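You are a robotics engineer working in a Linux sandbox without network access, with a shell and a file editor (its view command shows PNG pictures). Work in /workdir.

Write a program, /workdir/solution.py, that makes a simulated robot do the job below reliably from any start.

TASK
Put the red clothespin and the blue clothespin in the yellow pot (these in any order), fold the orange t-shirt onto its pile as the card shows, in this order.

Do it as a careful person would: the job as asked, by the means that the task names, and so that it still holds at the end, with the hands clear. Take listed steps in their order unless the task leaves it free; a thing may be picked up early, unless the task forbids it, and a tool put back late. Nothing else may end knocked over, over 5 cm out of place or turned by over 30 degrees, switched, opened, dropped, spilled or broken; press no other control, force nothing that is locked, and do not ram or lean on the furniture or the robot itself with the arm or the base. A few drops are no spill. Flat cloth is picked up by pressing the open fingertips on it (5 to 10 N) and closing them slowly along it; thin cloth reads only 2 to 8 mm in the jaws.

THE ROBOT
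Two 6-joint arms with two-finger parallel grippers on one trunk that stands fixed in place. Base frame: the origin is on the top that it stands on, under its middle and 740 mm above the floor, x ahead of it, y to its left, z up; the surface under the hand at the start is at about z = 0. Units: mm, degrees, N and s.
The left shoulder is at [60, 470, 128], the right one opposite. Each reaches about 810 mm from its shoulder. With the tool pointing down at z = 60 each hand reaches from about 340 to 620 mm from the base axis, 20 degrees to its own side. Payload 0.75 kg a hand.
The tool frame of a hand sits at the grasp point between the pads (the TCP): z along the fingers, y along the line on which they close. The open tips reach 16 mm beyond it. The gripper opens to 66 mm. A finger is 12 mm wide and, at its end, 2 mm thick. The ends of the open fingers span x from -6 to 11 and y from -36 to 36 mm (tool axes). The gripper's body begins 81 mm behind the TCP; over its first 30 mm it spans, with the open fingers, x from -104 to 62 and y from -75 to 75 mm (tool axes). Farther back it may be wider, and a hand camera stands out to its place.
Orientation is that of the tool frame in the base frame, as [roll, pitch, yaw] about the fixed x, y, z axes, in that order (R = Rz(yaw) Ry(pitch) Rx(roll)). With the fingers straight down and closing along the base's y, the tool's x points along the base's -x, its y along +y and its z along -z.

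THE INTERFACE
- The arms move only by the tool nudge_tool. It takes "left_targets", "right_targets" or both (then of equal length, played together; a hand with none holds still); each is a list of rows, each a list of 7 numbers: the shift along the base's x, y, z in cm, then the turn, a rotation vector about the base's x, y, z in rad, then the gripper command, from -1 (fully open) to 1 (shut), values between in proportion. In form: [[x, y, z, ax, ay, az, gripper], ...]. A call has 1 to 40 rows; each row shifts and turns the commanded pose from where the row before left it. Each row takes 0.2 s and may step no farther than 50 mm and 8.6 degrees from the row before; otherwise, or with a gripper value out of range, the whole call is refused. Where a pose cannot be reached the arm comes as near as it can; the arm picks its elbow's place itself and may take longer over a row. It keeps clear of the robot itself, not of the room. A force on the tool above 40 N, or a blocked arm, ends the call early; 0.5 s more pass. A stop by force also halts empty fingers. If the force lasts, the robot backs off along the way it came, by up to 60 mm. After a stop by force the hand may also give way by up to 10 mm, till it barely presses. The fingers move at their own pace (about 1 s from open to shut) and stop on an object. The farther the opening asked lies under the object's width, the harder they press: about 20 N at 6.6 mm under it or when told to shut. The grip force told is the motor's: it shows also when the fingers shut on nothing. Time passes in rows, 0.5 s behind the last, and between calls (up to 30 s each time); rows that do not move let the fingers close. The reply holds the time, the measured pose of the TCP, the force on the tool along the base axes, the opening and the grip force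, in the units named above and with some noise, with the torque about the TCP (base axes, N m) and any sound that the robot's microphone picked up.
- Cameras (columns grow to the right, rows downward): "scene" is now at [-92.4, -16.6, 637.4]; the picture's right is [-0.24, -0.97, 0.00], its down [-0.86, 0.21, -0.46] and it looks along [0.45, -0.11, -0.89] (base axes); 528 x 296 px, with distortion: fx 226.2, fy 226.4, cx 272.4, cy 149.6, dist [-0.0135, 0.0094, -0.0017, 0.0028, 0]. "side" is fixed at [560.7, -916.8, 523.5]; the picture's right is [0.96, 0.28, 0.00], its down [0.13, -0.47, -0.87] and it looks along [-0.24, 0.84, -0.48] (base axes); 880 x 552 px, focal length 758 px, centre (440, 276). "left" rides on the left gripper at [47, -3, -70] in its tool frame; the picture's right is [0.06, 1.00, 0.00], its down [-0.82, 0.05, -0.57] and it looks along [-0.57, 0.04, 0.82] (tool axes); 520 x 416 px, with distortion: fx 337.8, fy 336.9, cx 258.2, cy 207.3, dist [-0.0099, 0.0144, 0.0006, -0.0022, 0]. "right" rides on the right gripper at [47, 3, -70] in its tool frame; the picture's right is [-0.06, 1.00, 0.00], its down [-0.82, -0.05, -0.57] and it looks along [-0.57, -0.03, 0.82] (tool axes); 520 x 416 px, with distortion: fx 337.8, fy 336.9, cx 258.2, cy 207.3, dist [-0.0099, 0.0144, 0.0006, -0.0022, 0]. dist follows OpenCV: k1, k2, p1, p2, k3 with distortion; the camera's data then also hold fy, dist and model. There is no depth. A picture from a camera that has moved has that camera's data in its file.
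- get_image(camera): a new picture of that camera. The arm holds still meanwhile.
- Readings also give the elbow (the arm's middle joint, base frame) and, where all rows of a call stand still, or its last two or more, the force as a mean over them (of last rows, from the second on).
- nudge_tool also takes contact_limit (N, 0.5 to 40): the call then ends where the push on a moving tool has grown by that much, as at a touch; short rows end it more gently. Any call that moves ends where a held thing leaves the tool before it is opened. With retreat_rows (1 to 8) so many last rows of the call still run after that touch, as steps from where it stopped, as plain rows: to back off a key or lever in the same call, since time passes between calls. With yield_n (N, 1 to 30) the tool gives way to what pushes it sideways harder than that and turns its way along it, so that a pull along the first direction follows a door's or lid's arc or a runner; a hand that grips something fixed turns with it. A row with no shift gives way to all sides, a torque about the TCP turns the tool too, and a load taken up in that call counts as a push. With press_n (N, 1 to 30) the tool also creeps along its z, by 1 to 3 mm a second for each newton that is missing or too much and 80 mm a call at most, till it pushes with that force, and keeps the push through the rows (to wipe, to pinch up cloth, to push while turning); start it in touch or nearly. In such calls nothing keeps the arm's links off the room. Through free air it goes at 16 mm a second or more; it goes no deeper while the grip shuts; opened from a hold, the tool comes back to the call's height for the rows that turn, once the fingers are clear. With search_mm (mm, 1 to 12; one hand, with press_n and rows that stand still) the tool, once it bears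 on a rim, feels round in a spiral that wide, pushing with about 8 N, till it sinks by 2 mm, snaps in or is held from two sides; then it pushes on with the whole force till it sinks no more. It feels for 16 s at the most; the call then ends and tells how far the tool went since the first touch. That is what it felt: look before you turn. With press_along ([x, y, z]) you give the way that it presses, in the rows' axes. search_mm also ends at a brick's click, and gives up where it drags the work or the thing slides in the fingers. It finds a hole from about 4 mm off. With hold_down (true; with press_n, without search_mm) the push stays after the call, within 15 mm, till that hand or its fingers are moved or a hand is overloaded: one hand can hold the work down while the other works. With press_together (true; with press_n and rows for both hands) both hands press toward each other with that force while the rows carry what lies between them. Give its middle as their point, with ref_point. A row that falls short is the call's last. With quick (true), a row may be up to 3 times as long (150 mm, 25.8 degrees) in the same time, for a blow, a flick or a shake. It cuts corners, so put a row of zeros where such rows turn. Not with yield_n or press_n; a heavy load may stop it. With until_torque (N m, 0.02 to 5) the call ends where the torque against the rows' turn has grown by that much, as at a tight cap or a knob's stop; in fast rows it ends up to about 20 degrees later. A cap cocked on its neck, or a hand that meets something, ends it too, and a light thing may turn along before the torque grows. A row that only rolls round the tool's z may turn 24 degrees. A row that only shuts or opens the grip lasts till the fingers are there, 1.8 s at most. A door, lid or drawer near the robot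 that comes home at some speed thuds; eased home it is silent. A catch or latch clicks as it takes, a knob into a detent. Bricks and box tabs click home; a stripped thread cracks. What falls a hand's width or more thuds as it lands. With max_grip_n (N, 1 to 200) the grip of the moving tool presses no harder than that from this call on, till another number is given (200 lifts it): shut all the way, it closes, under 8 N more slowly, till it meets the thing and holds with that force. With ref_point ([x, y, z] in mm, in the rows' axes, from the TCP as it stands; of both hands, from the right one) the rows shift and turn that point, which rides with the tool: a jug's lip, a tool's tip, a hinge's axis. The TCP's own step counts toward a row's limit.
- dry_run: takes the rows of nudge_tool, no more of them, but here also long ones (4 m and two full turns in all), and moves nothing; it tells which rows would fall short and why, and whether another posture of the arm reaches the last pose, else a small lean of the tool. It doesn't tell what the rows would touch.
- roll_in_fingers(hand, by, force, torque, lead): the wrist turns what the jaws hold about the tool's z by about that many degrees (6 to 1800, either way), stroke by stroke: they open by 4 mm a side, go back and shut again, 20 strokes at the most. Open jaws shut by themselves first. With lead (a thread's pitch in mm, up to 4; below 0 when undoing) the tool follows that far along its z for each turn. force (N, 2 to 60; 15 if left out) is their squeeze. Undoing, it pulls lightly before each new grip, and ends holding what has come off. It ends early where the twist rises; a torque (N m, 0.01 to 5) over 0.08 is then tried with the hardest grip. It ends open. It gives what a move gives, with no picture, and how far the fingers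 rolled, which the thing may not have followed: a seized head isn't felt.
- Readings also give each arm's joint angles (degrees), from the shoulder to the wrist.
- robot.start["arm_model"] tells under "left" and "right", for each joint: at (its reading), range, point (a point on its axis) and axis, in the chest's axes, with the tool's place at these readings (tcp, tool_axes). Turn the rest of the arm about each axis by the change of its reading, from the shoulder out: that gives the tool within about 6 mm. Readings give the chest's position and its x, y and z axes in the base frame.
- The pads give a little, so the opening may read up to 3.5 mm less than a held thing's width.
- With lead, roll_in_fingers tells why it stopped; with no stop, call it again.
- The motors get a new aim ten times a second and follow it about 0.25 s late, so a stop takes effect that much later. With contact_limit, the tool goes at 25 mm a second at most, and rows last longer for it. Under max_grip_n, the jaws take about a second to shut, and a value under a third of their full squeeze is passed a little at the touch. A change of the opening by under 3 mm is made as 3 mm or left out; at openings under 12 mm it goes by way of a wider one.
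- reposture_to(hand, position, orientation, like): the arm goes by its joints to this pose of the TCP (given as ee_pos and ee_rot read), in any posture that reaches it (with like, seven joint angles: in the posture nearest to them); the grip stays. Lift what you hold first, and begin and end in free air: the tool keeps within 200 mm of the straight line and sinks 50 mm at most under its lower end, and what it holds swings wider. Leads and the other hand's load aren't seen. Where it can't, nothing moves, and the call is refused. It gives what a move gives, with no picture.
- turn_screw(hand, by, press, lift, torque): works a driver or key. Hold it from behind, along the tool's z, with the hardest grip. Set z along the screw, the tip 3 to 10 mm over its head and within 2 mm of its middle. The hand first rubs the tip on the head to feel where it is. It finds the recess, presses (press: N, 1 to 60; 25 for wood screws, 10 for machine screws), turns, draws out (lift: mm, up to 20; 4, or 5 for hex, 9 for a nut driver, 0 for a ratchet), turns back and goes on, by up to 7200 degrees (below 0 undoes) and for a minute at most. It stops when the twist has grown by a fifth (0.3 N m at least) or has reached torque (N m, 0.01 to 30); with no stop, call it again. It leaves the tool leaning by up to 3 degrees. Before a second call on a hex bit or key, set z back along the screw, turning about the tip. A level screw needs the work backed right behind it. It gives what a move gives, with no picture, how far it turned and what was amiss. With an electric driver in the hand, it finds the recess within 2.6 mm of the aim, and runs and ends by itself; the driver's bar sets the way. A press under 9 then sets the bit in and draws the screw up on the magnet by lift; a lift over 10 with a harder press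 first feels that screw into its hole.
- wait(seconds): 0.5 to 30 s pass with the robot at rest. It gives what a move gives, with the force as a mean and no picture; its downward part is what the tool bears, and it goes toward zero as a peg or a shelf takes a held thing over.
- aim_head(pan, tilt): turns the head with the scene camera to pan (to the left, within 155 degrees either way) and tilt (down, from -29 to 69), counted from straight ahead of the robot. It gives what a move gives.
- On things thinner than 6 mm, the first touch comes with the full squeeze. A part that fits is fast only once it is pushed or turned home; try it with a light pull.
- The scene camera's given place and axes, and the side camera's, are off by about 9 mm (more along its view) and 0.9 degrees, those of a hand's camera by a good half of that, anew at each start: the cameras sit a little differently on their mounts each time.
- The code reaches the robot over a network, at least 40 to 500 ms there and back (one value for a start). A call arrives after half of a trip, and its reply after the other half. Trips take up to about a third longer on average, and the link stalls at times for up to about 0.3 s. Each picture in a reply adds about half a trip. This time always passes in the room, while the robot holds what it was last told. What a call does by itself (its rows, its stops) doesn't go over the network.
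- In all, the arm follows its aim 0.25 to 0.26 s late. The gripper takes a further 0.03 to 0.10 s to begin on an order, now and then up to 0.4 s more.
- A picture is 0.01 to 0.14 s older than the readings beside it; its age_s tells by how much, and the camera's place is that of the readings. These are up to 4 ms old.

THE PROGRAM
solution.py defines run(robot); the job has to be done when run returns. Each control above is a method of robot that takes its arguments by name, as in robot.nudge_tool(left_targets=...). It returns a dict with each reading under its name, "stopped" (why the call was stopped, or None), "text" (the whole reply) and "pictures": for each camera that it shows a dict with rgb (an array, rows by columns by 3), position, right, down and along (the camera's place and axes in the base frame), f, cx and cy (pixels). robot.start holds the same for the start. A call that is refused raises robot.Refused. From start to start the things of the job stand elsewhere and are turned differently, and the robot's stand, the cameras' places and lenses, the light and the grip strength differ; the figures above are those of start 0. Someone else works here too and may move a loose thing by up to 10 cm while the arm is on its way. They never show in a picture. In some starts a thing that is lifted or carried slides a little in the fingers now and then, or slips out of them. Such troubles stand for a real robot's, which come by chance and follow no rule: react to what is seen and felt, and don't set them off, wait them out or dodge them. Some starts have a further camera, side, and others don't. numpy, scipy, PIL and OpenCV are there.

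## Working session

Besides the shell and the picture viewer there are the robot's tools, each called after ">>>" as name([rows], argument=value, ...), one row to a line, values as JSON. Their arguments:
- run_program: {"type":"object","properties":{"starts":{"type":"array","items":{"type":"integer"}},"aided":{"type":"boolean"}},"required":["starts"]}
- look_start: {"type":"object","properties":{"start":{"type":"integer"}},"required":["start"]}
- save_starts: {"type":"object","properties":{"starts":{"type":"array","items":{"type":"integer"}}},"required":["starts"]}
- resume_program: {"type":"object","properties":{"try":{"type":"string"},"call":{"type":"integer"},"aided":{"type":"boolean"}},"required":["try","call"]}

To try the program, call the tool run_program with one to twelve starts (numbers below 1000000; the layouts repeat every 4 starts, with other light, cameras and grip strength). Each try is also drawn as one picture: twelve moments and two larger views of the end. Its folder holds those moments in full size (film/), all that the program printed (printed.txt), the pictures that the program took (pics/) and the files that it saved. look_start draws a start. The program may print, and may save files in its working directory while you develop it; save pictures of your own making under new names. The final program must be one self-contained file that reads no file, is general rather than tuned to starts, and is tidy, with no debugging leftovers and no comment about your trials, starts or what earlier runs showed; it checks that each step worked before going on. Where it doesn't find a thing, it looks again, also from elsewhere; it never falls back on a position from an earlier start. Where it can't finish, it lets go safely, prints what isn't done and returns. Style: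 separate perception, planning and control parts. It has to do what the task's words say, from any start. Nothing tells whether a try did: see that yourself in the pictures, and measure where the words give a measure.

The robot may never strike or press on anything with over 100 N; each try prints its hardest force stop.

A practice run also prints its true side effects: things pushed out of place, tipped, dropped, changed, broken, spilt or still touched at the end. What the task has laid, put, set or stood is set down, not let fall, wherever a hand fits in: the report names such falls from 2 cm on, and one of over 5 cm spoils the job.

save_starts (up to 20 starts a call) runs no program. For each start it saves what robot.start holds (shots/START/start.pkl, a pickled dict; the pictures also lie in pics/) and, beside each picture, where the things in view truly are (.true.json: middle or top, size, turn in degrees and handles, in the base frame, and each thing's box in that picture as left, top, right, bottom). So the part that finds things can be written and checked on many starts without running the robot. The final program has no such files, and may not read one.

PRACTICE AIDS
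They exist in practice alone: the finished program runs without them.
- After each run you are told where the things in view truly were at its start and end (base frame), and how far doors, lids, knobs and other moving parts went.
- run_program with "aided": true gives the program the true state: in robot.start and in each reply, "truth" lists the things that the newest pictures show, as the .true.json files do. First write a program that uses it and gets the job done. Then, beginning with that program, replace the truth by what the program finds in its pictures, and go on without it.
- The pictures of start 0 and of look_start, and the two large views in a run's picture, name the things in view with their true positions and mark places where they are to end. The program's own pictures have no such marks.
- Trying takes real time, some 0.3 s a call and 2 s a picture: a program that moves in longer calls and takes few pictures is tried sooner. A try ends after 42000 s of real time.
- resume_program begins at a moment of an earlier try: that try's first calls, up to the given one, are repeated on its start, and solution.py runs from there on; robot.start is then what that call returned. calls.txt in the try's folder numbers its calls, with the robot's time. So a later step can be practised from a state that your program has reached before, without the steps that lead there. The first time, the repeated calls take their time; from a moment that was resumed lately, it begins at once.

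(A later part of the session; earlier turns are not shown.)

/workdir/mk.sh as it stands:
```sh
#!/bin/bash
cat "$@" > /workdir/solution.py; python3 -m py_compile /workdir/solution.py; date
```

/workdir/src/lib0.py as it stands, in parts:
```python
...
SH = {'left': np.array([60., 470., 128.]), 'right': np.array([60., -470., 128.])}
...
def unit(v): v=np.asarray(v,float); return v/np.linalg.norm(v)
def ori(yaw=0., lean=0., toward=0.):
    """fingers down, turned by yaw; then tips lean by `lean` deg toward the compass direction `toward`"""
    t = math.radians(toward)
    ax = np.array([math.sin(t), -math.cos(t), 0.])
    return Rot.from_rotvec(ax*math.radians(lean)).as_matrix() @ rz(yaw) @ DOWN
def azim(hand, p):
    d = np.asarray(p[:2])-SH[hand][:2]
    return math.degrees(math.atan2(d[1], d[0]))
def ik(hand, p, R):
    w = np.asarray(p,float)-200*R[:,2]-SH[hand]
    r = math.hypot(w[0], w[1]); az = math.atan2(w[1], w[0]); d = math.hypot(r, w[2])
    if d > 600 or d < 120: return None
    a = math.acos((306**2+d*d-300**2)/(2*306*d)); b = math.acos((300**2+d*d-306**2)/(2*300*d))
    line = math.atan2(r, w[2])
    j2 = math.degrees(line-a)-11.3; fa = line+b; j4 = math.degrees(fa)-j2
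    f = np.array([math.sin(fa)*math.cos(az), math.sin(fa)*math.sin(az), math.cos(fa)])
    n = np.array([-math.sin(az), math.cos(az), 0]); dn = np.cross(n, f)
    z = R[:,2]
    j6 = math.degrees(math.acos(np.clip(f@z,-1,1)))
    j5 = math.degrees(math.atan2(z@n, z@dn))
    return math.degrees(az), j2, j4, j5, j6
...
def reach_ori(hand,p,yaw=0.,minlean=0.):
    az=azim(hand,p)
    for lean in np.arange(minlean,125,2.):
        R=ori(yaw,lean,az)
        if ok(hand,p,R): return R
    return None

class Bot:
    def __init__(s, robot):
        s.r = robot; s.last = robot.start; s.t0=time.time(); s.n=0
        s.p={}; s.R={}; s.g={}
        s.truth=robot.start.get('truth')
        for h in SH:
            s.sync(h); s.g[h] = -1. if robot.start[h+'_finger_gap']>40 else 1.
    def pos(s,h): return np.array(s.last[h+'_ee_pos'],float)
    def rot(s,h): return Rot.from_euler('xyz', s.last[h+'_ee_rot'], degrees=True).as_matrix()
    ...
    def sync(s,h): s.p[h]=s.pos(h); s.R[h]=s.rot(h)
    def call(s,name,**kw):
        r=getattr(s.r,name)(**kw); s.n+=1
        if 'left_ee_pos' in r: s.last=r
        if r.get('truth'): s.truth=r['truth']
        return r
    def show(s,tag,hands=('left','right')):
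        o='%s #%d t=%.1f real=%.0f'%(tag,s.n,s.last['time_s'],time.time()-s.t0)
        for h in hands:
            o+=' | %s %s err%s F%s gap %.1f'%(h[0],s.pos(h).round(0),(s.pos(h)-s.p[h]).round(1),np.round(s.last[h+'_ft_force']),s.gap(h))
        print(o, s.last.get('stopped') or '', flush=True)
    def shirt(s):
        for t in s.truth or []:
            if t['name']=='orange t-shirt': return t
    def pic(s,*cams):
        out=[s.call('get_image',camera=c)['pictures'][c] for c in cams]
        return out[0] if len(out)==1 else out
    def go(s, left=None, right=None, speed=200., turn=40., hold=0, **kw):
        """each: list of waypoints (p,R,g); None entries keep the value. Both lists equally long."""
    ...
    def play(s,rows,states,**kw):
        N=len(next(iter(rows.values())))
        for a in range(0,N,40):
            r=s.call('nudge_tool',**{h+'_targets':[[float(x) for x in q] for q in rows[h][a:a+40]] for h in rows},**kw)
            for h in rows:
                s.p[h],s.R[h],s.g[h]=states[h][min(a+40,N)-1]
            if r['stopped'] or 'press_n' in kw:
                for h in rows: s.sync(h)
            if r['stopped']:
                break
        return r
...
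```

>>> run_program(starts=[0,1,2,3], aided=true)

```text
start 0: the program ran to its end; ended at 37 s after 23 calls; force stops 0; side effects: none; picture: runs/004_start0/film.png
truly, at the start (base frame, mm): red clothespin middle [393.0, -392.0, 9.0], turned 75.0 degrees; yellow pot top [259.0, -334.0, 4.0], turned 101.0 degrees; blue clothespin middle [389.0, -339.0, 9.0], turned 91.0 degrees; orange t-shirt middle [283.0, -14.0, 33.0], its own corners (two of the hem, then the upper outer ends) [[362.0, -7.0, 1.0], [290.0, -19.0, 1.0], [232.0, 85.0, 1.0], [337.0, -90.0, 1.0]], the middle of its top edge [197.0, 9.0, 5.0], 20% lying open; pot middle [259.0, -334.0, 20.0], turned 101.0 degrees; folding card middle [-160.0, 5.0, 133.0], turned 91.0 degrees
truly, at the end (base frame, mm): red clothespin middle [393.0, -392.0, 9.0], turned 75.0 degrees; yellow pot top [259.0, -334.0, 4.0], turned 101.0 degrees; blue clothespin middle [389.0, -339.0, 9.0], turned 91.0 degrees; orange t-shirt middle [274.0, 187.0, 26.0], its own corners (two of the hem, then the upper outer ends) [[324.0, 155.0, 11.0], [249.0, 152.0, 11.0], [216.0, 241.0, 1.0], [326.0, 143.0, 1.0]], the middle of its top edge [216.0, 145.0, 2.0], 20% lying open; folded green t-shirt middle [298.0, 400.0, 31.0], turned 88.0 degrees; folded blue t-shirt middle [288.0, 399.0, 10.0], turned 85.0 degrees; pot middle [259.0, -334.0, 20.0], turned 101.0 degrees
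above #2 t=3.1 real=8 | l [282. -17. 182.] err[-1.5 -3.1 -7.9] F[  8. -18.   6.] gap 65.9 | r [ 300. -399.  329.] err[-0.4  1.1 -1.4] F[-4. -1. -6.] gap 65.9 
down #3 t=5.1 real=34 | l [280. -13.  64.] err[-2.7  0.6  4.2] F[ 2. -6.  2.] gap 65.9 | r [ 300. -399.  329.] err[-0.3  0.9 -0.9] F[-3.  1. -3.] gap 65.9 
grip #6 t=7.9 real=122 | l [280. -13.  63.] err[-3.   1.1  3. ] F[ 2. -6.  3.] gap 8.6 | r [ 300. -400.  329.] err[-0.1  0.5 -0.6] F[-2.  1. -3.] gap 65.9 
lift #7 t=12.1 real=417 | l [303.  48. 594.] err[  3.2 -12.   -5.5] F[ 1. -6.  4.] gap 8.3 | r [ 300. -400.  330.] err[ 0.   0.5 -0.4] F[-2.  0. -2.] gap 65.9 
{'name': 'orange t-shirt', 'centre': [331.0, 16.0, 525.0], 'corners': [[402.0, -54.0, 434.0], [370.0, 81.0, 440.0], [279.0, 64.0, 563.0], [263.0, -31.0, 459.0]], 'top_z': 634.0, 'own_corners': [[374.0, 18.0, 455.0], [346.0, -27.0, 516.0], [319.0, 23.0, 427.0], [392.0, 12.0, 378.0]], 'lies_open': 0.12, 'neck': [263.0, -21.0, 462.0]}
rightlook #13 t=17.6 real=749 | l [304.  49. 596.] err[  4.  -11.   -3.9] F[ 2. -5.  4.] gap 8.3 | r [ 300. -330.  331.] err[ 0.3 -0.3  1. ] F[1. 1. 3.] gap 65.9 
l1 #17 t=23.5 real=981 | l [307. -68. 471.] err[ 6.8 -8.5 -8.9] F[  7. -12.   9.] gap 8.3 | r [ 299. -400.  329.] err[-0.7 -0.4 -0.9] F[-4. -2. -7.] gap 65.9 
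l2 #18 t=28.8 real=1133 | l [277. 229.  49.] err[-2.7 -1.3  9.4] F[ 5. -6.  3.] gap 8.3 | r [ 300. -400.  329.] err[-0.4 -0.2 -0.6] F[-3. -1. -4.] gap 65.9 
l3 #20 t=35.3 real=1289 | l [299. 399. 305.] err[-1.3 -0.9  5.4] F[-4.  1. -5.] gap 65.9 | r [ 300. -400.  330.] err[-0.2  0.  -0.1] F[-2. -2. -3.] gap 65.9 
{'name': 'orange t-shirt', 'centre': [274.0, 187.0, 26.0], 'corners': [[354.0, 225.0, 17.0], [235.0, 280.0, 27.0], [192.0, 175.0, 2.0], [347.0, 59.0, 1.0]], 'top_z': 78.0, 'own_corners': [[324.0, 155.0, 11.0], [249.0, 152.0, 11.0], [216.0, 241.0, 1.0], [326.0, 143.0, 1.0]], 'lies_open': 0.2, 'neck': [216.0, 145.0, 2.0]}

start 1: the program ran to its end; ended at 40 s after 23 calls; force stops 0; side effects: none; picture: runs/004_start1/film.png
truly, at the start (base frame, mm): red clothespin middle [408.0, -382.0, 9.0], turned 75.0 degrees; yellow pot top [251.0, -377.0, 4.0], turned 71.0 degrees; blue clothespin middle [385.0, -325.0, 9.0], turned 90.0 degrees; orange t-shirt middle [284.0, -12.0, 34.0], its own corners (two of the hem, then the upper outer ends) [[278.0, -53.0, 1.0], [258.0, -3.0, 2.0], [277.0, 103.0, 1.0], [343.0, -50.0, 1.0]], the middle of its top edge [276.0, 24.0, 44.0], 18% lying open; folded green t-shirt middle [318.0, 414.0, 31.0], turned 73.0 degrees; folded blue t-shirt middle [308.0, 412.0, 10.0], turned 70.0 degrees; pot middle [251.0, -377.0, 20.0], turned 71.0 degrees; softener parts tray middle [215.0, 440.0, -182.0], turned 90.0 degrees
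truly, at the end (base frame, mm): red clothespin middle [408.0, -382.0, 9.0], turned 75.0 degrees; yellow pot top [251.0, -377.0, 4.0], turned 71.0 degrees; blue clothespin middle [385.0, -325.0, 9.0], turned 90.0 degrees; orange t-shirt middle [289.0, 150.0, 21.0], its own corners (two of the hem, then the upper outer ends) [[291.0, -19.0, 3.0], [318.0, 65.0, 1.0], [295.0, 222.0, 1.0], [355.0, 106.0, 1.0]], the middle of its top edge [282.0, 288.0, 17.0], 27% lying open; folded green t-shirt middle [318.0, 414.0, 31.0], turned 73.0 degrees; folded blue t-shirt middle [308.0, 412.0, 10.0], turned 70.0 degrees; pot middle [251.0, -377.0, 20.0], turned 71.0 degrees
truly, parts that move: green mailer left inner wall turns from 90 (shut) to 0 (open) degrees: 0 at the start, 0 to 0 on the way, 0 at the end; green mailer left wall top turns from 90 (shut) to 0 (open) degrees: 0 at the start, 0 to 0 on the way, 0 at the end; green mailer left front ear turns from 90 (shut) to 0 (open) degrees: -0 at the start, -0 to -0 on the way, -0 at the end; green mailer left outer wall turns from 90 (shut) to 0 (open) degrees: -0 at the start, -0 to -0 on the way, -0 at the end; green mailer front wall turns from 90 (shut) to 0 (open) degrees: 0 at the start, 0 to 0 on the way, 0 at the end; green mailer right front ear turns from 90 (shut) to 0 (open) degrees: -0 at the start, -0 to -0 on the way, -0 at the end; green mailer right outer wall turns from 90 (shut) to 0 (open) degrees: -0 at the start, -0 to -0 on the way, -0 at the end; green mailer right wall top turns from 90 (shut) to 0 (open) degrees: 0 at the start, 0 to 0 on the way, 0 at the end
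above #2 t=4.5 real=12 | l [284. -10. 186.] err[ 0.   1.8 -3.5] F[-7. 15. -5.] gap 66.0 | r [ 302. -400.  330.] err[ 2.3 -0.3 -0.5] F[6. 0. 4.] gap 66.0 
down #3 t=6.6 real=38 | l [284. -12.  62.] err[0.  0.3 1.9] F[ 0. -2.  3.] gap 66.0 | r [ 302. -400.  329.] err[ 1.8  0.  -0.6] F[ 5. -0.  3.] gap 66.0 
grip #6 t=12.6 real=281 | l [284. -11.  58.] err[ 0.5  1.1 -1.9] F[ 1. -2.  1.] gap 8.1 | r [ 301. -400.  329.] err[ 1.3  0.1 -0.8] F[4. 1. 2.] gap 66.0 
lift #7 t=16.7 real=594 | l [304.  49. 588.] err[  4.5 -10.7 -12.5] F[-2.  3. -7.] gap 7.9 | r [ 301. -400.  329.] err[ 1.   0.3 -1.1] F[3. 1. 3.] gap 66.0 
{'name': 'orange t-shirt', 'centre': [321.0, 15.0, 486.0], 'corners': [[390.0, 42.0, 504.0], [276.0, 78.0, 515.0], [259.0, -26.0, 315.0], [383.0, -47.0, 462.0]], 'top_z': 619.0, 'own_corners': [[328.0, -39.0, 307.0], [372.0, 33.0, 320.0], [329.0, 54.0, 451.0], [391.0, -21.0, 454.0]], 'lies_open': 0.11, 'neck': [314.0, 63.0, 540.0]}
rightlook #13 t=21.8 real=849 | l [304.  51. 590.] err[ 4.1 -9.2 -9.5] F[-2.  2. -7.] gap 7.9 | r [ 300. -330.  332.] err[ 0.2 -0.4  2. ] F[1. 0. 2.] gap 66.0 
l1 #17 t=27.4 real=1012 | l [303. -60. 480.] err[ 3.4 -0.4  0.4] F[ 0. -1.  5.] gap 7.7 | r [ 299. -401.  328.] err[-0.6 -1.3 -1.7] F[-4. -2. -6.] gap 66.0 
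l2 #18 t=32.6 real=1135 | l [277. 230.  42.] err[-2.8 -0.1  1.8] F[ 3. -6. -0.] gap 7.7 | r [ 300. -401.  329.] err[-0.1 -0.9 -1.3] F[-3. -2. -3.] gap 66.0 
l3 #20 t=38.4 real=1262 | l [300. 402. 298.] err[ 0.5  1.8 -2.5] F[-2. -0. -5.] gap 66.0 | r [ 300. -401.  329.] err[ 0.1 -0.7 -1. ] F[-3. -1. -2.] gap 66.0 
{'name': 'orange t-shirt', 'centre': [289.0, 150.0, 21.0], 'corners': [[325.0, 0.0, 21.0], [298.0, 278.0, 13.0], [208.0, 296.0, 11.0], [224.0, -16.0, 6.0]], 'top_z': 70.0, 'own_corners': [[291.0, -19.0, 3.0], [318.0, 65.0, 1.0], [295.0, 222.0, 1.0], [355.0, 106.0, 1.0]], 'lies_open': 0.27, 'neck': [282.0, 288.0, 17.0]}

start 2: the program ran to its end; ended at 32 s after 23 calls; force stops 0; side effects: none; picture: runs/004_start2/film.png
truly, at the start (base frame, mm): red clothespin middle [404.0, -373.0, 9.0], turned 99.0 degrees; yellow pot top [251.0, -357.0, 4.0], turned 81.0 degrees; blue clothespin middle [386.0, -312.0, 9.0], turned 82.0 degrees; orange t-shirt middle [287.0, 14.0, 33.0], its own corners (two of the hem, then the upper outer ends) [[208.0, 7.0, 1.0], [280.0, 19.0, 1.0], [338.0, -85.0, 1.0], [233.0, 90.0, 1.0]], the middle of its top edge [373.0, -9.0, 5.0], 20% lying open; pot middle [251.0, -357.0, 20.0], turned 81.0 degrees; filter tube middle [310.0, 72.0, -162.0], turned 90.0 degrees; blue handle middle [287.0, -80.0, -170.0], turned 90.0 degrees; blue index cap middle [315.0, -22.0, -180.0], turned 90.0 degrees; red handle middle [287.0, -160.0, -170.0], turned 90.0 degrees; trim tray middle [215.0, -120.0, -183.0], turned 90.0 degrees; blue tank lid middle [257.0, 152.0, -174.0], turned 90.0 degrees; red index cap middle [315.0, -218.0, -180.0], turned 90.0 degrees; detergent parts tray middle [215.0, 160.0, -183.0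], turned 90.0 degrees; blue tank middle [250.0, 238.0, -156.0], turned 90.0 degrees; inlet cap middle [300.0, -375.0, -175.0], turned 90.0 degrees; inlet cap middle [300.0, -313.0, -175.0], turned 90.0 degrees
truly, at the end (base frame, mm): red clothespin middle [404.0, -373.0, 9.0], turned 99.0 degrees; yellow pot top [251.0, -357.0, 4.0], turned 81.0 degrees; blue clothespin middle [386.0, -312.0, 9.0], turned 82.0 degrees; orange t-shirt middle [303.0, -93.0, 22.0], its own corners (two of the hem, then the upper outer ends) [[223.0, -106.0, 2.0], [258.0, -147.0, 1.0], [335.0, -146.0, 1.0], [250.0, -99.0, 1.0]], the middle of its top edge [309.0, -25.0, 1.0], 24% lying open; pot middle [251.0, -357.0, 20.0], turned 81.0 degrees
above #2 t=3.1 real=8 | l [287.  12. 183.] err[ 0.  -2.4 -6.8] F[  7. -16.   5.] gap 66.0 | r [ 300. -400.  328.] err[-0.3  0.3 -2.3] F[-4. -0. -5.] gap 66.0 
down #3 t=5.1 real=32 | l [285.  15.  69.] err[-1.8  1.4  9. ] F[-0. -2.  3.] gap 66.0 | r [ 300. -400.  328.] err[-0.2  0.1 -1.6] F[-4.  0. -5.] gap 66.0 
grip #6 t=11.2 real=258 | l [284.  17.  64.] err[-2.8  2.9  3.6] F[-0. -1.  0.] gap 6.5 | r [ 300. -400.  329.] err[ 0.1 -0.2 -0.9] F[-4. -0. -3.] gap 66.0 
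lift #7 t=15.4 real=558 | l [303.  53. 598.] err[ 2.9 -6.8 -2.5] F[-0. -1.  1.] gap 6.2 | r [ 300. -400.  329.] err[ 0.3 -0.3 -0.7] F[-2.  1. -2.] gap 66.0 
{'name': 'orange t-shirt', 'centre': [312.0, 18.0, 520.0], 'corners': [[410.0, -9.0, 448.0], [300.0, 85.0, 550.0], [237.0, -12.0, 505.0], [303.0, -61.0, 575.0]], 'top_z': 636.0, 'own_corners': [[255.0, -10.0, 464.0], [299.0, -11.0, 518.0], [339.0, -46.0, 460.0], [259.0, 12.0, 340.0]], 'lies_open': 0.11, 'neck': [402.0, -18.0, 460.0]}
rightlook #13 t=20.6 real=865 | l [303.  53. 600.] err[ 3.3 -6.8  0.1] F[-0. -0. -4.] gap 6.2 | r [ 300. -330.  331.] err[-0.3 -0.4  0.9] F[1. 1. 2.] gap 66.0 
l1 #17 t=26.2 real=1027 | l [304. -64. 479.] err[ 3.8 -3.6 -1. ] F[ 3. -6. 10.] gap 5.9 | r [ 299. -402.  329.] err[-0.8 -1.8 -1. ] F[-4. -4. -5.] gap 66.0 
l2 #18 t=27.2 real=1050 | l [300. -58. 467.] err[  20.5 -287.6  426.8] F[ 3. -6. 10.] gap 5.9 | r [ 299. -402.  329.] err[-0.7 -1.8 -0.9] F[-4. -1. -5.] gap 66.0 
l3 #20 t=30.5 real=1103 | l [304. -56. 464.] err[   4.2 -455.8  164.2] F[-0.  2. -8.] gap 65.7 | r [ 300. -402.  330.] err[-0.5 -1.5 -0.5] F[-5. -2. -3.] gap 66.0 
{'name': 'orange t-shirt', 'centre': [303.0, -93.0, 22.0], 'corners': [[363.0, 7.0, 7.0], [256.0, 33.0, 1.0], [215.0, -183.0, 12.0], [256.0, -237.0, 7.0]], 'top_z': 86.0, 'own_corners': [[223.0, -106.0, 2.0], [258.0, -147.0, 1.0], [335.0, -146.0, 1.0], [250.0, -99.0, 1.0]], 'lies_open': 0.24, 'neck': [309.0, -25.0, 1.0]}

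start 3: the program ran to its end; ended at 41 s after 23 calls; force stops 0; side effects: none; picture: runs/004_start3/film.png
truly, at the start (base frame, mm): red clothespin middle [345.0, -358.0, 9.0], turned 103.0 degrees; yellow pot top [180.0, -294.0, 4.0], turned 83.0 degrees; blue clothespin middle [332.0, -272.0, 9.0], turned 76.0 degrees; orange t-shirt middle [236.0, 62.0, 34.0], its own corners (two of the hem, then the upper outer ends) [[242.0, 103.0, 1.0], [262.0, 53.0, 2.0], [243.0, -53.0, 1.0], [177.0, 99.0, 1.0]], the middle of its top edge [244.0, 26.0, 44.0], 18% lying open; pot middle [180.0, -294.0, 20.0], turned 83.0 degrees
truly, at the end (base frame, mm): red clothespin middle [345.0, -358.0, 9.0], turned 103.0 degrees; yellow pot top [180.0, -294.0, 4.0], turned 83.0 degrees; blue clothespin middle [332.0, -272.0, 9.0], turned 76.0 degrees; orange t-shirt middle [265.0, 148.0, 20.0], its own corners (two of the hem, then the upper outer ends) [[230.0, 79.0, 2.0], [250.0, -3.0, 10.0], [360.0, 59.0, 4.0], [183.0, 169.0, 1.0]], the middle of its top edge [288.0, 186.0, 41.0], 28% lying open; folded green t-shirt middle [334.0, 453.0, 31.0], turned 93.0 degrees; folded blue t-shirt middle [324.0, 448.0, 10.0], turned 90.0 degrees; pot middle [180.0, -294.0, 20.0], turned 83.0 degrees
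truly, parts that move: green mailer left inner wall turns from 90 (shut) to 0 (open) degrees: 0 at the start, 0 to 0 on the way, 0 at the end; green mailer left front ear turns from 90 (shut) to 0 (open) degrees: -0 at the start, -0 to -0 on the way, -0 at the end; green mailer left wall top turns from 90 (shut) to 0 (open) degrees: 0 at the start, 0 to 0 on the way, 0 at the end; green mailer front wall turns from 90 (shut) to 0 (open) degrees: 0 at the start, 0 to 0 on the way, 0 at the end; green mailer right front ear turns from 90 (shut) to 0 (open) degrees: -0 at the start, -0 to -0 on the way, -0 at the end; green mailer left outer wall turns from 90 (shut) to 0 (open) degrees: -0 at the start, -0 to -0 on the way, -0 at the end
above #2 t=3.3 real=9 | l [240.  61. 190.] err[ 3.6 -1.3 -0.2] F[  5. -10.   3.] gap 65.9 | r [ 299. -398.  329.] err[-0.8  2.1 -0.9] F[-6. -1. -6.] gap 65.9 
down #3 t=5.5 real=30 | l [238.  62.  71.] err[ 1.6  0.3 11.3] F[ 0. -1.  3.] gap 65.9 | r [ 299. -398.  329.] err[-0.6  1.9 -0.6] F[-4.  0. -4.] gap 65.9 
grip #6 t=9.0 real=122 | l [236.  63.  69.] err[0.5 0.7 8.9] F[ 1. -2.  2.] gap 2.9 | r [ 300. -398.  330.] err[-0.5  1.9 -0.3] F[-3.  0. -4.] gap 65.9 
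lift #7 t=13.9 real=340 | l [302.  55. 600.] err[ 2.5 -5.   0.4] F[ -5.   5. -10.] gap 2.9 | r [ 300. -398.  330.] err[-0.2  1.8  0.1] F[-3.  1. -3.] gap 65.9 
{'name': 'orange t-shirt', 'centre': [305.0, 40.0, 438.0], 'corners': [[397.0, 55.0, 426.0], [278.0, 97.0, 260.0], [235.0, 15.0, 413.0], [378.0, -11.0, 457.0]], 'top_z': 631.0, 'own_corners': [[250.0, 53.0, 248.0], [301.0, 34.0, 234.0], [385.0, 13.0, 415.0], [258.0, -1.0, 419.0]], 'lies_open': 0.11, 'neck': [309.0, 16.0, 603.0]}
rightlook #13 t=20.4 real=599 | l [304.  56. 601.] err[ 3.6 -4.5  1.2] F[-4.  4. -7.] gap 2.9 | r [ 300. -330.  332.] err[-0.3  0.5  1.6] F[1. 2. 4.] gap 65.9 
l1 #17 t=27.0 real=834 | l [304. -61. 483.] err[ 4.2 -1.2  3.3] F[2. 1. 2.] gap 2.9 | r [ 300. -401.  328.] err[-0.4 -1.3 -2.1] F[-3. -2. -3.] gap 65.9 
l2 #18 t=32.4 real=975 | l [279. 230.  48.] err[-0.9  0.4  7.6] F[ 4. -4. -0.] gap 2.9 | r [ 300. -401.  328.] err[ 0.2 -1.1 -1.7] F[-2. -1. -1.] gap 65.9 
l3 #20 t=38.6 real=1084 | l [300. 399. 303.] err[ 0.3 -1.3  2.9] F[-2. -0. -4.] gap 65.9 | r [ 300. -401.  329.] err[ 0.4 -1.  -1.4] F[-0. -2. -1.] gap 65.9 
{'name': 'orange t-shirt', 'centre': [265.0, 148.0, 20.0], 'corners': [[377.0, 86.0, 24.0], [270.0, 265.0, 36.0], [158.0, 195.0, 14.0], [244.0, -12.0, 12.0]], 'top_z': 69.0, 'own_corners': [[230.0, 79.0, 2.0], [250.0, -3.0, 10.0], [360.0, 59.0, 4.0], [183.0, 169.0, 1.0]], 'lies_open': 0.28, 'neck': [288.0, 186.0, 41.0]}
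```

```bash
cd /workdir; ls runs; stat -c '%n %y' runs/*/printed.txt runs/*/solution.py
```

```text
002_start1
003_start0
004_start0
004_start1
004_start2
004_start3
runs/003_start0/printed.txt 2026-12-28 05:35:10.711256976 +0000
runs/004_start0/printed.txt 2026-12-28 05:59:17.578445698 +0000
runs/004_start1/printed.txt 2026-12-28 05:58:50.210444544 +0000
runs/004_start2/printed.txt 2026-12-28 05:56:12.202437880 +0000
runs/004_start3/printed.txt 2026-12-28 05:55:53.986437111 +0000
runs/003_start0/solution.py 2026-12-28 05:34:32.429697095 +0000
runs/004_start0/solution.py 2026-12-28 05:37:41.469049937 +0000
runs/004_start1/solution.py 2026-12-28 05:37:40.152655605 +0000
runs/004_start2/solution.py 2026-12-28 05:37:43.323836783 +0000
runs/004_start3/solution.py 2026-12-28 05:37:40.360600824 +0000
```

View /workdir/tmp/a.png

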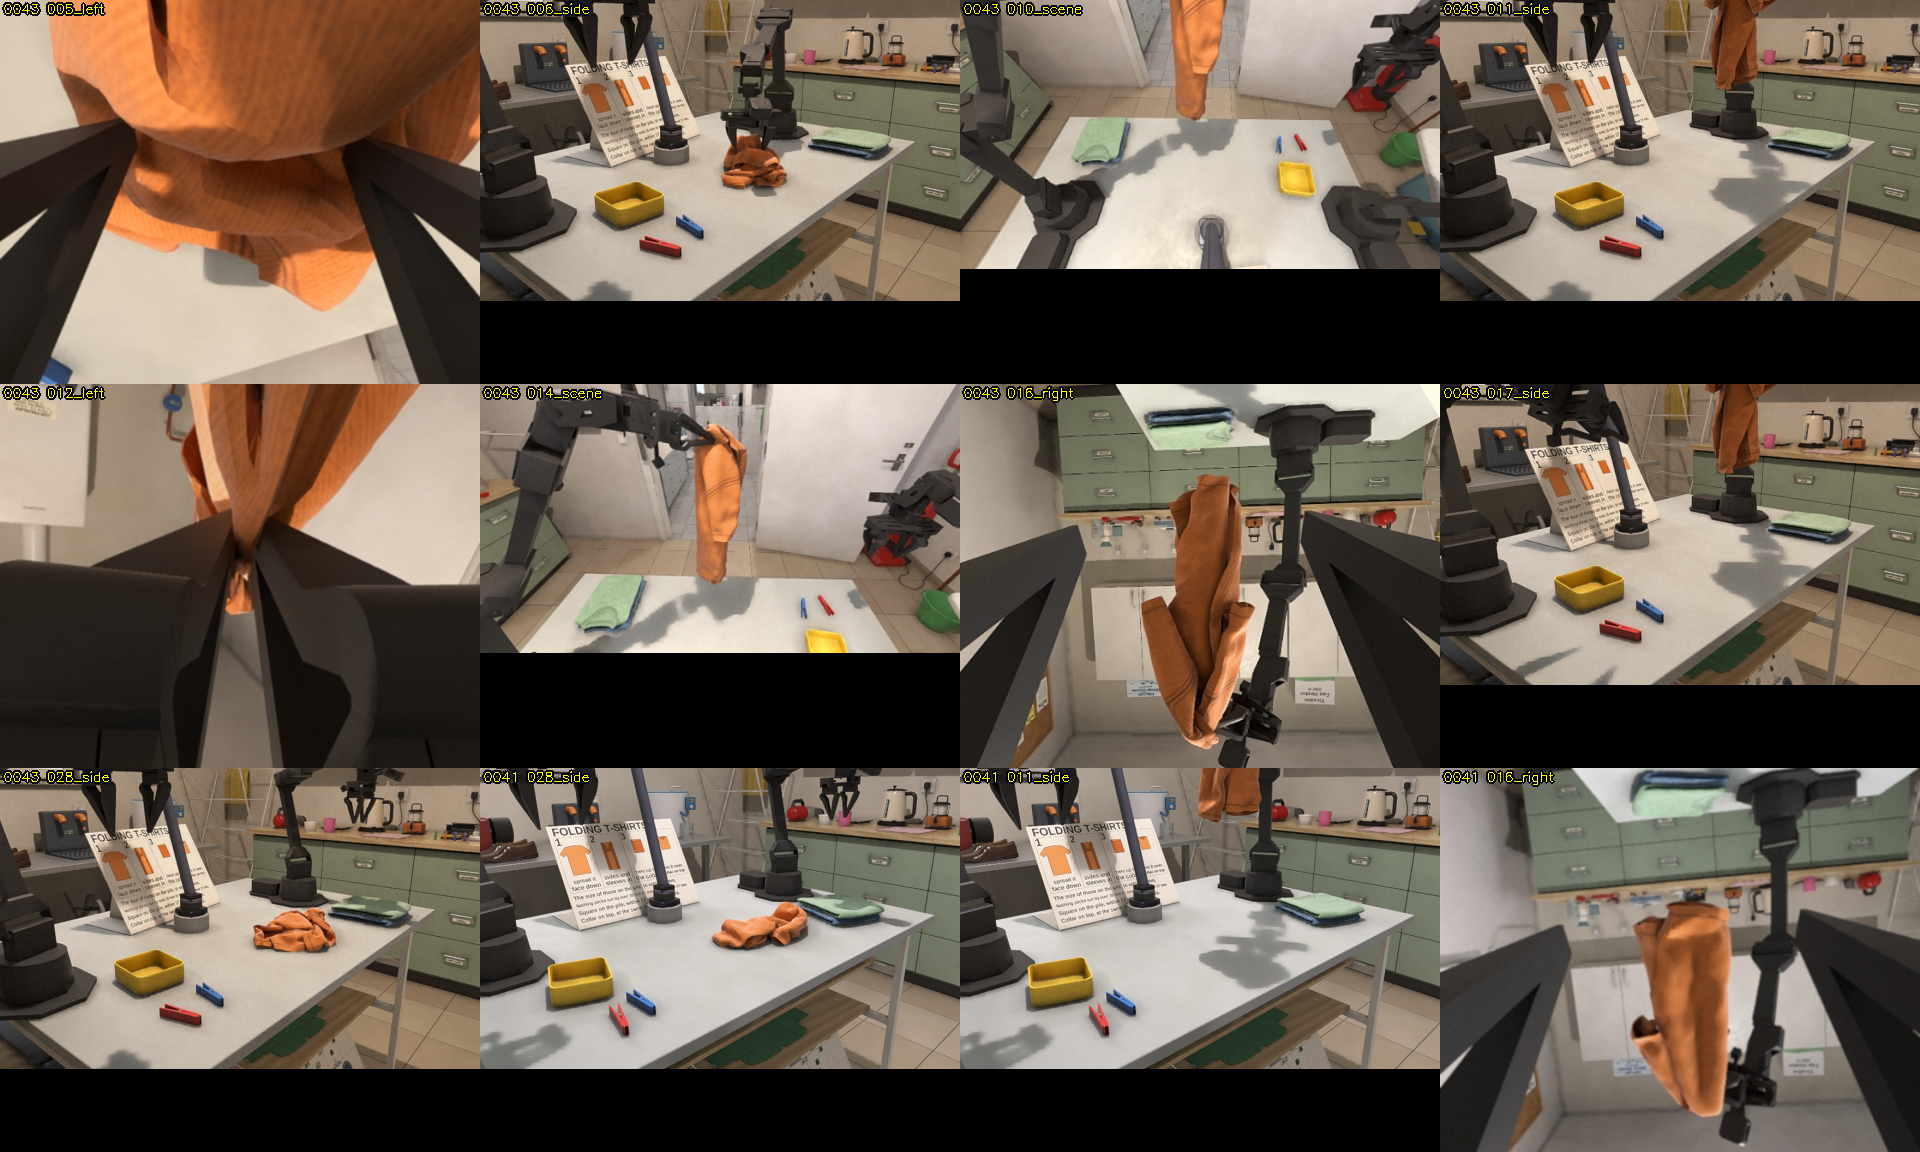

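```bash
cd /workdir; python3 - <<'EOF'
s=open('src/lib0.py').read()
s=s.replace("d > 600 or","d > 588 or")
s=s.replace("""        r=getattr(s.r,name)(**kw); s.n+=1
""","""        r=getattr(s.r,name)(**kw); s.n+=1
        with open('calls.pkl','ab') as f: pickle.dump((s.n,time.time()-s.t0,name,kw,{k:v for k,v in r.items() if k!='pictures'},{h:(s.p[h],s.R[h],s.g[h]) for h in SH}),f)
""")
s=s.replace("print(o, s.last.get('stopped') or '', flush=True)","log(o, s.last.get('stopped') or '')")
s=s.replace("class Bot:","def log(*a):\n    with open('log.txt','a') as f: print(*a,file=f)\n\nclass Bot:")
s=s.replace("""            if r['stopped'] or 'press_n' in kw:
                for h in rows: s.sync(h)
""","""            far=[h for h in rows if np.linalg.norm(s.pos(h)-s.p[h])>35]
            if far: log('FAR',far,r['text'][:300])
            if r['stopped'] or 'press_n' in kw or far:
                for h in rows: s.sync(h)
""")
open('src/lib0.py','w').write(s)
EOF
cat > exp/e2.py <<'EOF'
def inplane(h,p,lean,roll=0):
    az=azim(h,p); return ori(az+roll,lean,az)
def auto(h,p,minlean=0,roll=0):
    for lean in np.arange(minlean,125,2.):
        R=inplane(h,p,lean,roll)
        q=ik(h,p,R)
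        if q is not None and q[1]<66 and q[4]<120: return R
    return inplane(h,p,100,roll)
def path(b,h,p,n=5,minlean=0,roll=0,g=None):
    a=b.p[h]; p=np.array(p,float)
    return [(a+(p-a)*k/n,auto(h,a+(p-a)*k/n,minlean,roll),g) for k in range(1,n+1)]
def look(b,*c):
    b.pic(*c); t=b.shirt(); log('   truth',t and [t[k] for k in ('own_corners','neck','lies_open','top_z')]); return t
def air(b,h,idx,pre):
    t=look(b,'scene')
    oc=np.array(t['own_corners'])
    if idx is None: idx=int(np.argmin(oc[:2,2]))
    P=oc[idx]+[0,0,14]
    R=inplane(h,P,85)
    b.go(**{h:[(P-R[:,2]*110,R,-1)]},speed=250,turn=42); b.show('pre')
    t=look(b,h,'scene'); P=np.array(t['own_corners'][idx])+[0,0,14]
    b.go(**{h:[(P+R[:,2]*8,R,-1),(None,None,1)]},speed=200); b.show('air')
    b.pic(h)
    return idx
def pinch(b,pts,yaw,g0=0.0,f=7):
    b.go(**{h:[((p[0],p[1],90),reach_ori(h,(p[0],p[1],90),yaw[h]),g0),((p[0],p[1],28),reach_ori(h,(p[0],p[1],28),yaw[h]),g0)] for h,p in pts.items()},speed=240,turn=42); b.show('over')
    b.go(**{h:[(None,None,g0)] for h in pts},hold=4,press_n=f); b.show('pressed')
    b.pic(*pts)
    b.go(**{h:[(None,None,g0+(1-g0)*k/5) for k in range(1,6)] for h in pts},press_n=f); b.show('pinched')
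    b.pic(*pts)
def lay(b,half,x0,x1,L):
    sg={'left':1,'right':-1}
    b.go(**{h:path(b,h,(x0,sg[h]*half,L+25),4,40) for h in SH},speed=220,turn=42); b.show('spread')
    b.call('aim_head',pan=0,tilt=38); look(b,'scene','side')
    w={h:[] for h in SH}
    for k in range(1,9):
        s=k/8; x=x0+(x1-x0)*s; z=30+(L-5)*(1-s)**1.25
        for h in SH: w[h].append(((x,sg[h]*half,z),auto(h,(x,sg[h]*half,z),30),None))
    b.go(**w,speed=200,turn=42); b.show('laid')
    b.call('aim_head',pan=0,tilt=58); look(b,'scene')
    b.go(**{h:[(None,None,-.3),(b.p[h]+[-10,sg[h]*50,70],None,-1),((200,sg[h]*430,300),ori(-sg[h]*20),-1)] for h in SH},speed=240,turn=42); b.show('free')
    return look(b,'scene','side')
def survey(b):
    for h,p,yaw in (('left',(150,130,330),0),('right',(150,-130,330),0)):
        home=(b.p[h].copy(),b.R[h].copy(),-1)
        b.go(**{h:(p,reach_ori(h,p,0),-1)},speed=245,turn=42); b.pic(h)
        q=(300,p[1]*.6,240)
        b.go(**{h:(q,reach_ori(h,q,0),-1)},speed=245,turn=42); b.pic(h)
        b.go(**{h:home},speed=245,turn=42)
def run(robot):
    b=Bot(robot)
    import os; k=int(os.getcwd().split('start')[-1])
    b.call('aim_head',pan=0,tilt=40)
    c=np.array(b.shirt()['centre'])+[(k//4-1)*25,0,0]
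    b.go(left=[((c[0],c[1],170),inplane('left',c,0),-1),((c[0],c[1],55),None,-1),(None,None,1)], right=[((300,-400,330),ori(0),-1),(None,None,None),(None,None,None)],speed=200); b.show('grip')
    b.go(left=path(b,'left',(300,40,560)),speed=245,turn=42); b.show('lift')
    i=air(b,'right',None,110)
    b.go(left=[(None,None,-1),(b.p['left']+[-50,130,0],None,-1),((220,330,400),inplane('left',(220,330),60),-1)],speed=245,turn=42)
    b.go(right=path(b,'right',(300,-40,570),4,85),speed=245,turn=42,hold=2); b.show('lift2')
    b.pic('side')
    air(b,'left',1-i,110)
    W=np.linalg.norm(b.pos('left')-b.pos('right')); log('W',W); W=float(np.clip(W,240,300))
    t=lay(b,W/2,500,85,400)
    survey(b)
    oc=np.array(t['own_corners'])[2:]; oc=oc[np.argsort(-oc[:,1])]; n=np.array(t['neck'])
    pts={h:(o+unit(n-o)*35)[:2] for h,o in zip(('left','right'),oc)}
    if max(p[0] for p in pts.values())>480 or np.linalg.norm(pts['left']-pts['right'])<230: log('no second'); return
    pinch(b,pts,{'left':0,'right':0} if k%2 else {'left':-70,'right':70},g0=(-1,-.3,.2)[k//4])
    W=np.linalg.norm(b.pos('left')-b.pos('right')); log('W',W)
    b.go(**{h:path(b,h,(330,b.p[h][1],420),3) for h in SH},speed=240,turn=42); b.show('up')
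    lay(b,W/2+5,500,85,410)
    survey(b)
EOF
cat > /tmp/mock.py <<'EOF'
import sys,pickle,os,numpy as np
sys.path.insert(0,'/workdir'); import solution as S
from scipy.spatial.transform import Rotation as Rot
class R:
    def __init__(s):
        s.start=pickle.load(open('/workdir/shots/0/start.pkl','rb')); s.t=0
        s.start['truth']=[dict(name='orange t-shirt',centre=[283,-14,33],own_corners=[[300,0,250],[310,20,280],[440,200,1],[440,-200,1]],neck=[470,0,1],lies_open=1,top_z=1)]
        s.st=dict(s.start)
    def __getattr__(s,n):
        def f(**kw):
            r=dict(s.st)
            if n=='nudge_tool':
                for h in ('left','right'):
                    p=np.array(r[h+'_ee_pos']);Rm=Rot.from_euler('xyz',r[h+'_ee_rot'],degrees=True)
                    for row in kw.get(h+'_targets',[]):
                        assert np.linalg.norm(row[:3])<=5 and np.linalg.norm(row[3:6])<=.15,row
                        p=p+np.array(row[:3])*10;Rm=Rot.from_rotvec(row[3:6])*Rm
                        q=S.ik(h,p,Rm.as_matrix())
                        if q is None or q[1]>70 or q[4]>126: print('bad',h,p.round(),q)
                    r[h+'_ee_pos']=list(p);r[h+'_ee_rot']=list(Rm.as_euler('xyz',degrees=True))
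                r['time_s']+=.2*max(len(kw.get(h+'_targets',[])) for h in ('left','right'))+.7
            s.st=r; return r
        return f
os.makedirs('/tmp/m_start0',exist_ok=True);os.chdir('/tmp/m_start0');os.system('rm -f log.txt calls.pkl');S.run(R());os.system('cut -c1-60 log.txt|grep -v truth')
EOF
./mk.sh src/lib0.py exp/e2.py; python3 /tmp/mock.py
```

```text
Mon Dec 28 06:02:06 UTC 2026
grip #2 t=3.3 real=0 | l [258. -14.  55.] err[-0.  0.  0.] F
lift #3 t=7.0 real=0 | l [300.  40. 560.] err[-0.  0.  0.] F
pre #5 t=10.3 real=0 | l [300.  40. 560.] err[-0.  0.  0.] F
air #8 t=11.8 real=0 | l [300.  40. 560.] err[-0.  0.  0.] F
lift2 #11 t=17.0 real=0 | l [220. 330. 400.] err[-0.  0.  0.
pre #14 t=18.7 real=0 | l [257. 116. 304.] err[-0.  0.  0.] 
air #17 t=20.2 real=0 | l [314.  13. 293.] err[-0.  0.  0.] 
W 282.0749711265908
spread #19 t=23.3 real=0 | l [500. 141. 425.] err[-0.  0.  0
laid #23 t=27.4 real=0 | l [ 85. 141.  30.] err[-0.  0.  0.]
free #26 t=30.5 real=0 | l [200. 430. 300.] err[-0.  0.  0.]
over #39 t=45.2 real=0 | l [445. 165.  28.] err[-0.  0.  0.]
pressed #40 t=46.9 real=0 | l [445. 165.  28.] err[0. 0. 0.]
pinched #43 t=48.6 real=0 | l [445. 165.  28.] err[0. 0. 0.]
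W 330.7744552992199
up #46 t=51.3 real=0 | l [330. 165. 420.] err[-0.  0.  0.] F
spread #47 t=53.4 real=0 | l [500. 170. 435.] err[ 0. -0.  0
laid #51 t=57.5 real=0 | l [ 85. 170.  30.] err[-0. -0.  0.]
free #54 t=60.6 real=0 | l [200. 430. 300.] err[-0. -0.  0.]
bad left [283. -20. 184.] None
bad left [280. -19. 182.] None
bad left [277. -19. 180.] None
bad left [273. -18. 179.] None
bad left [270. -17. 177.] None
```

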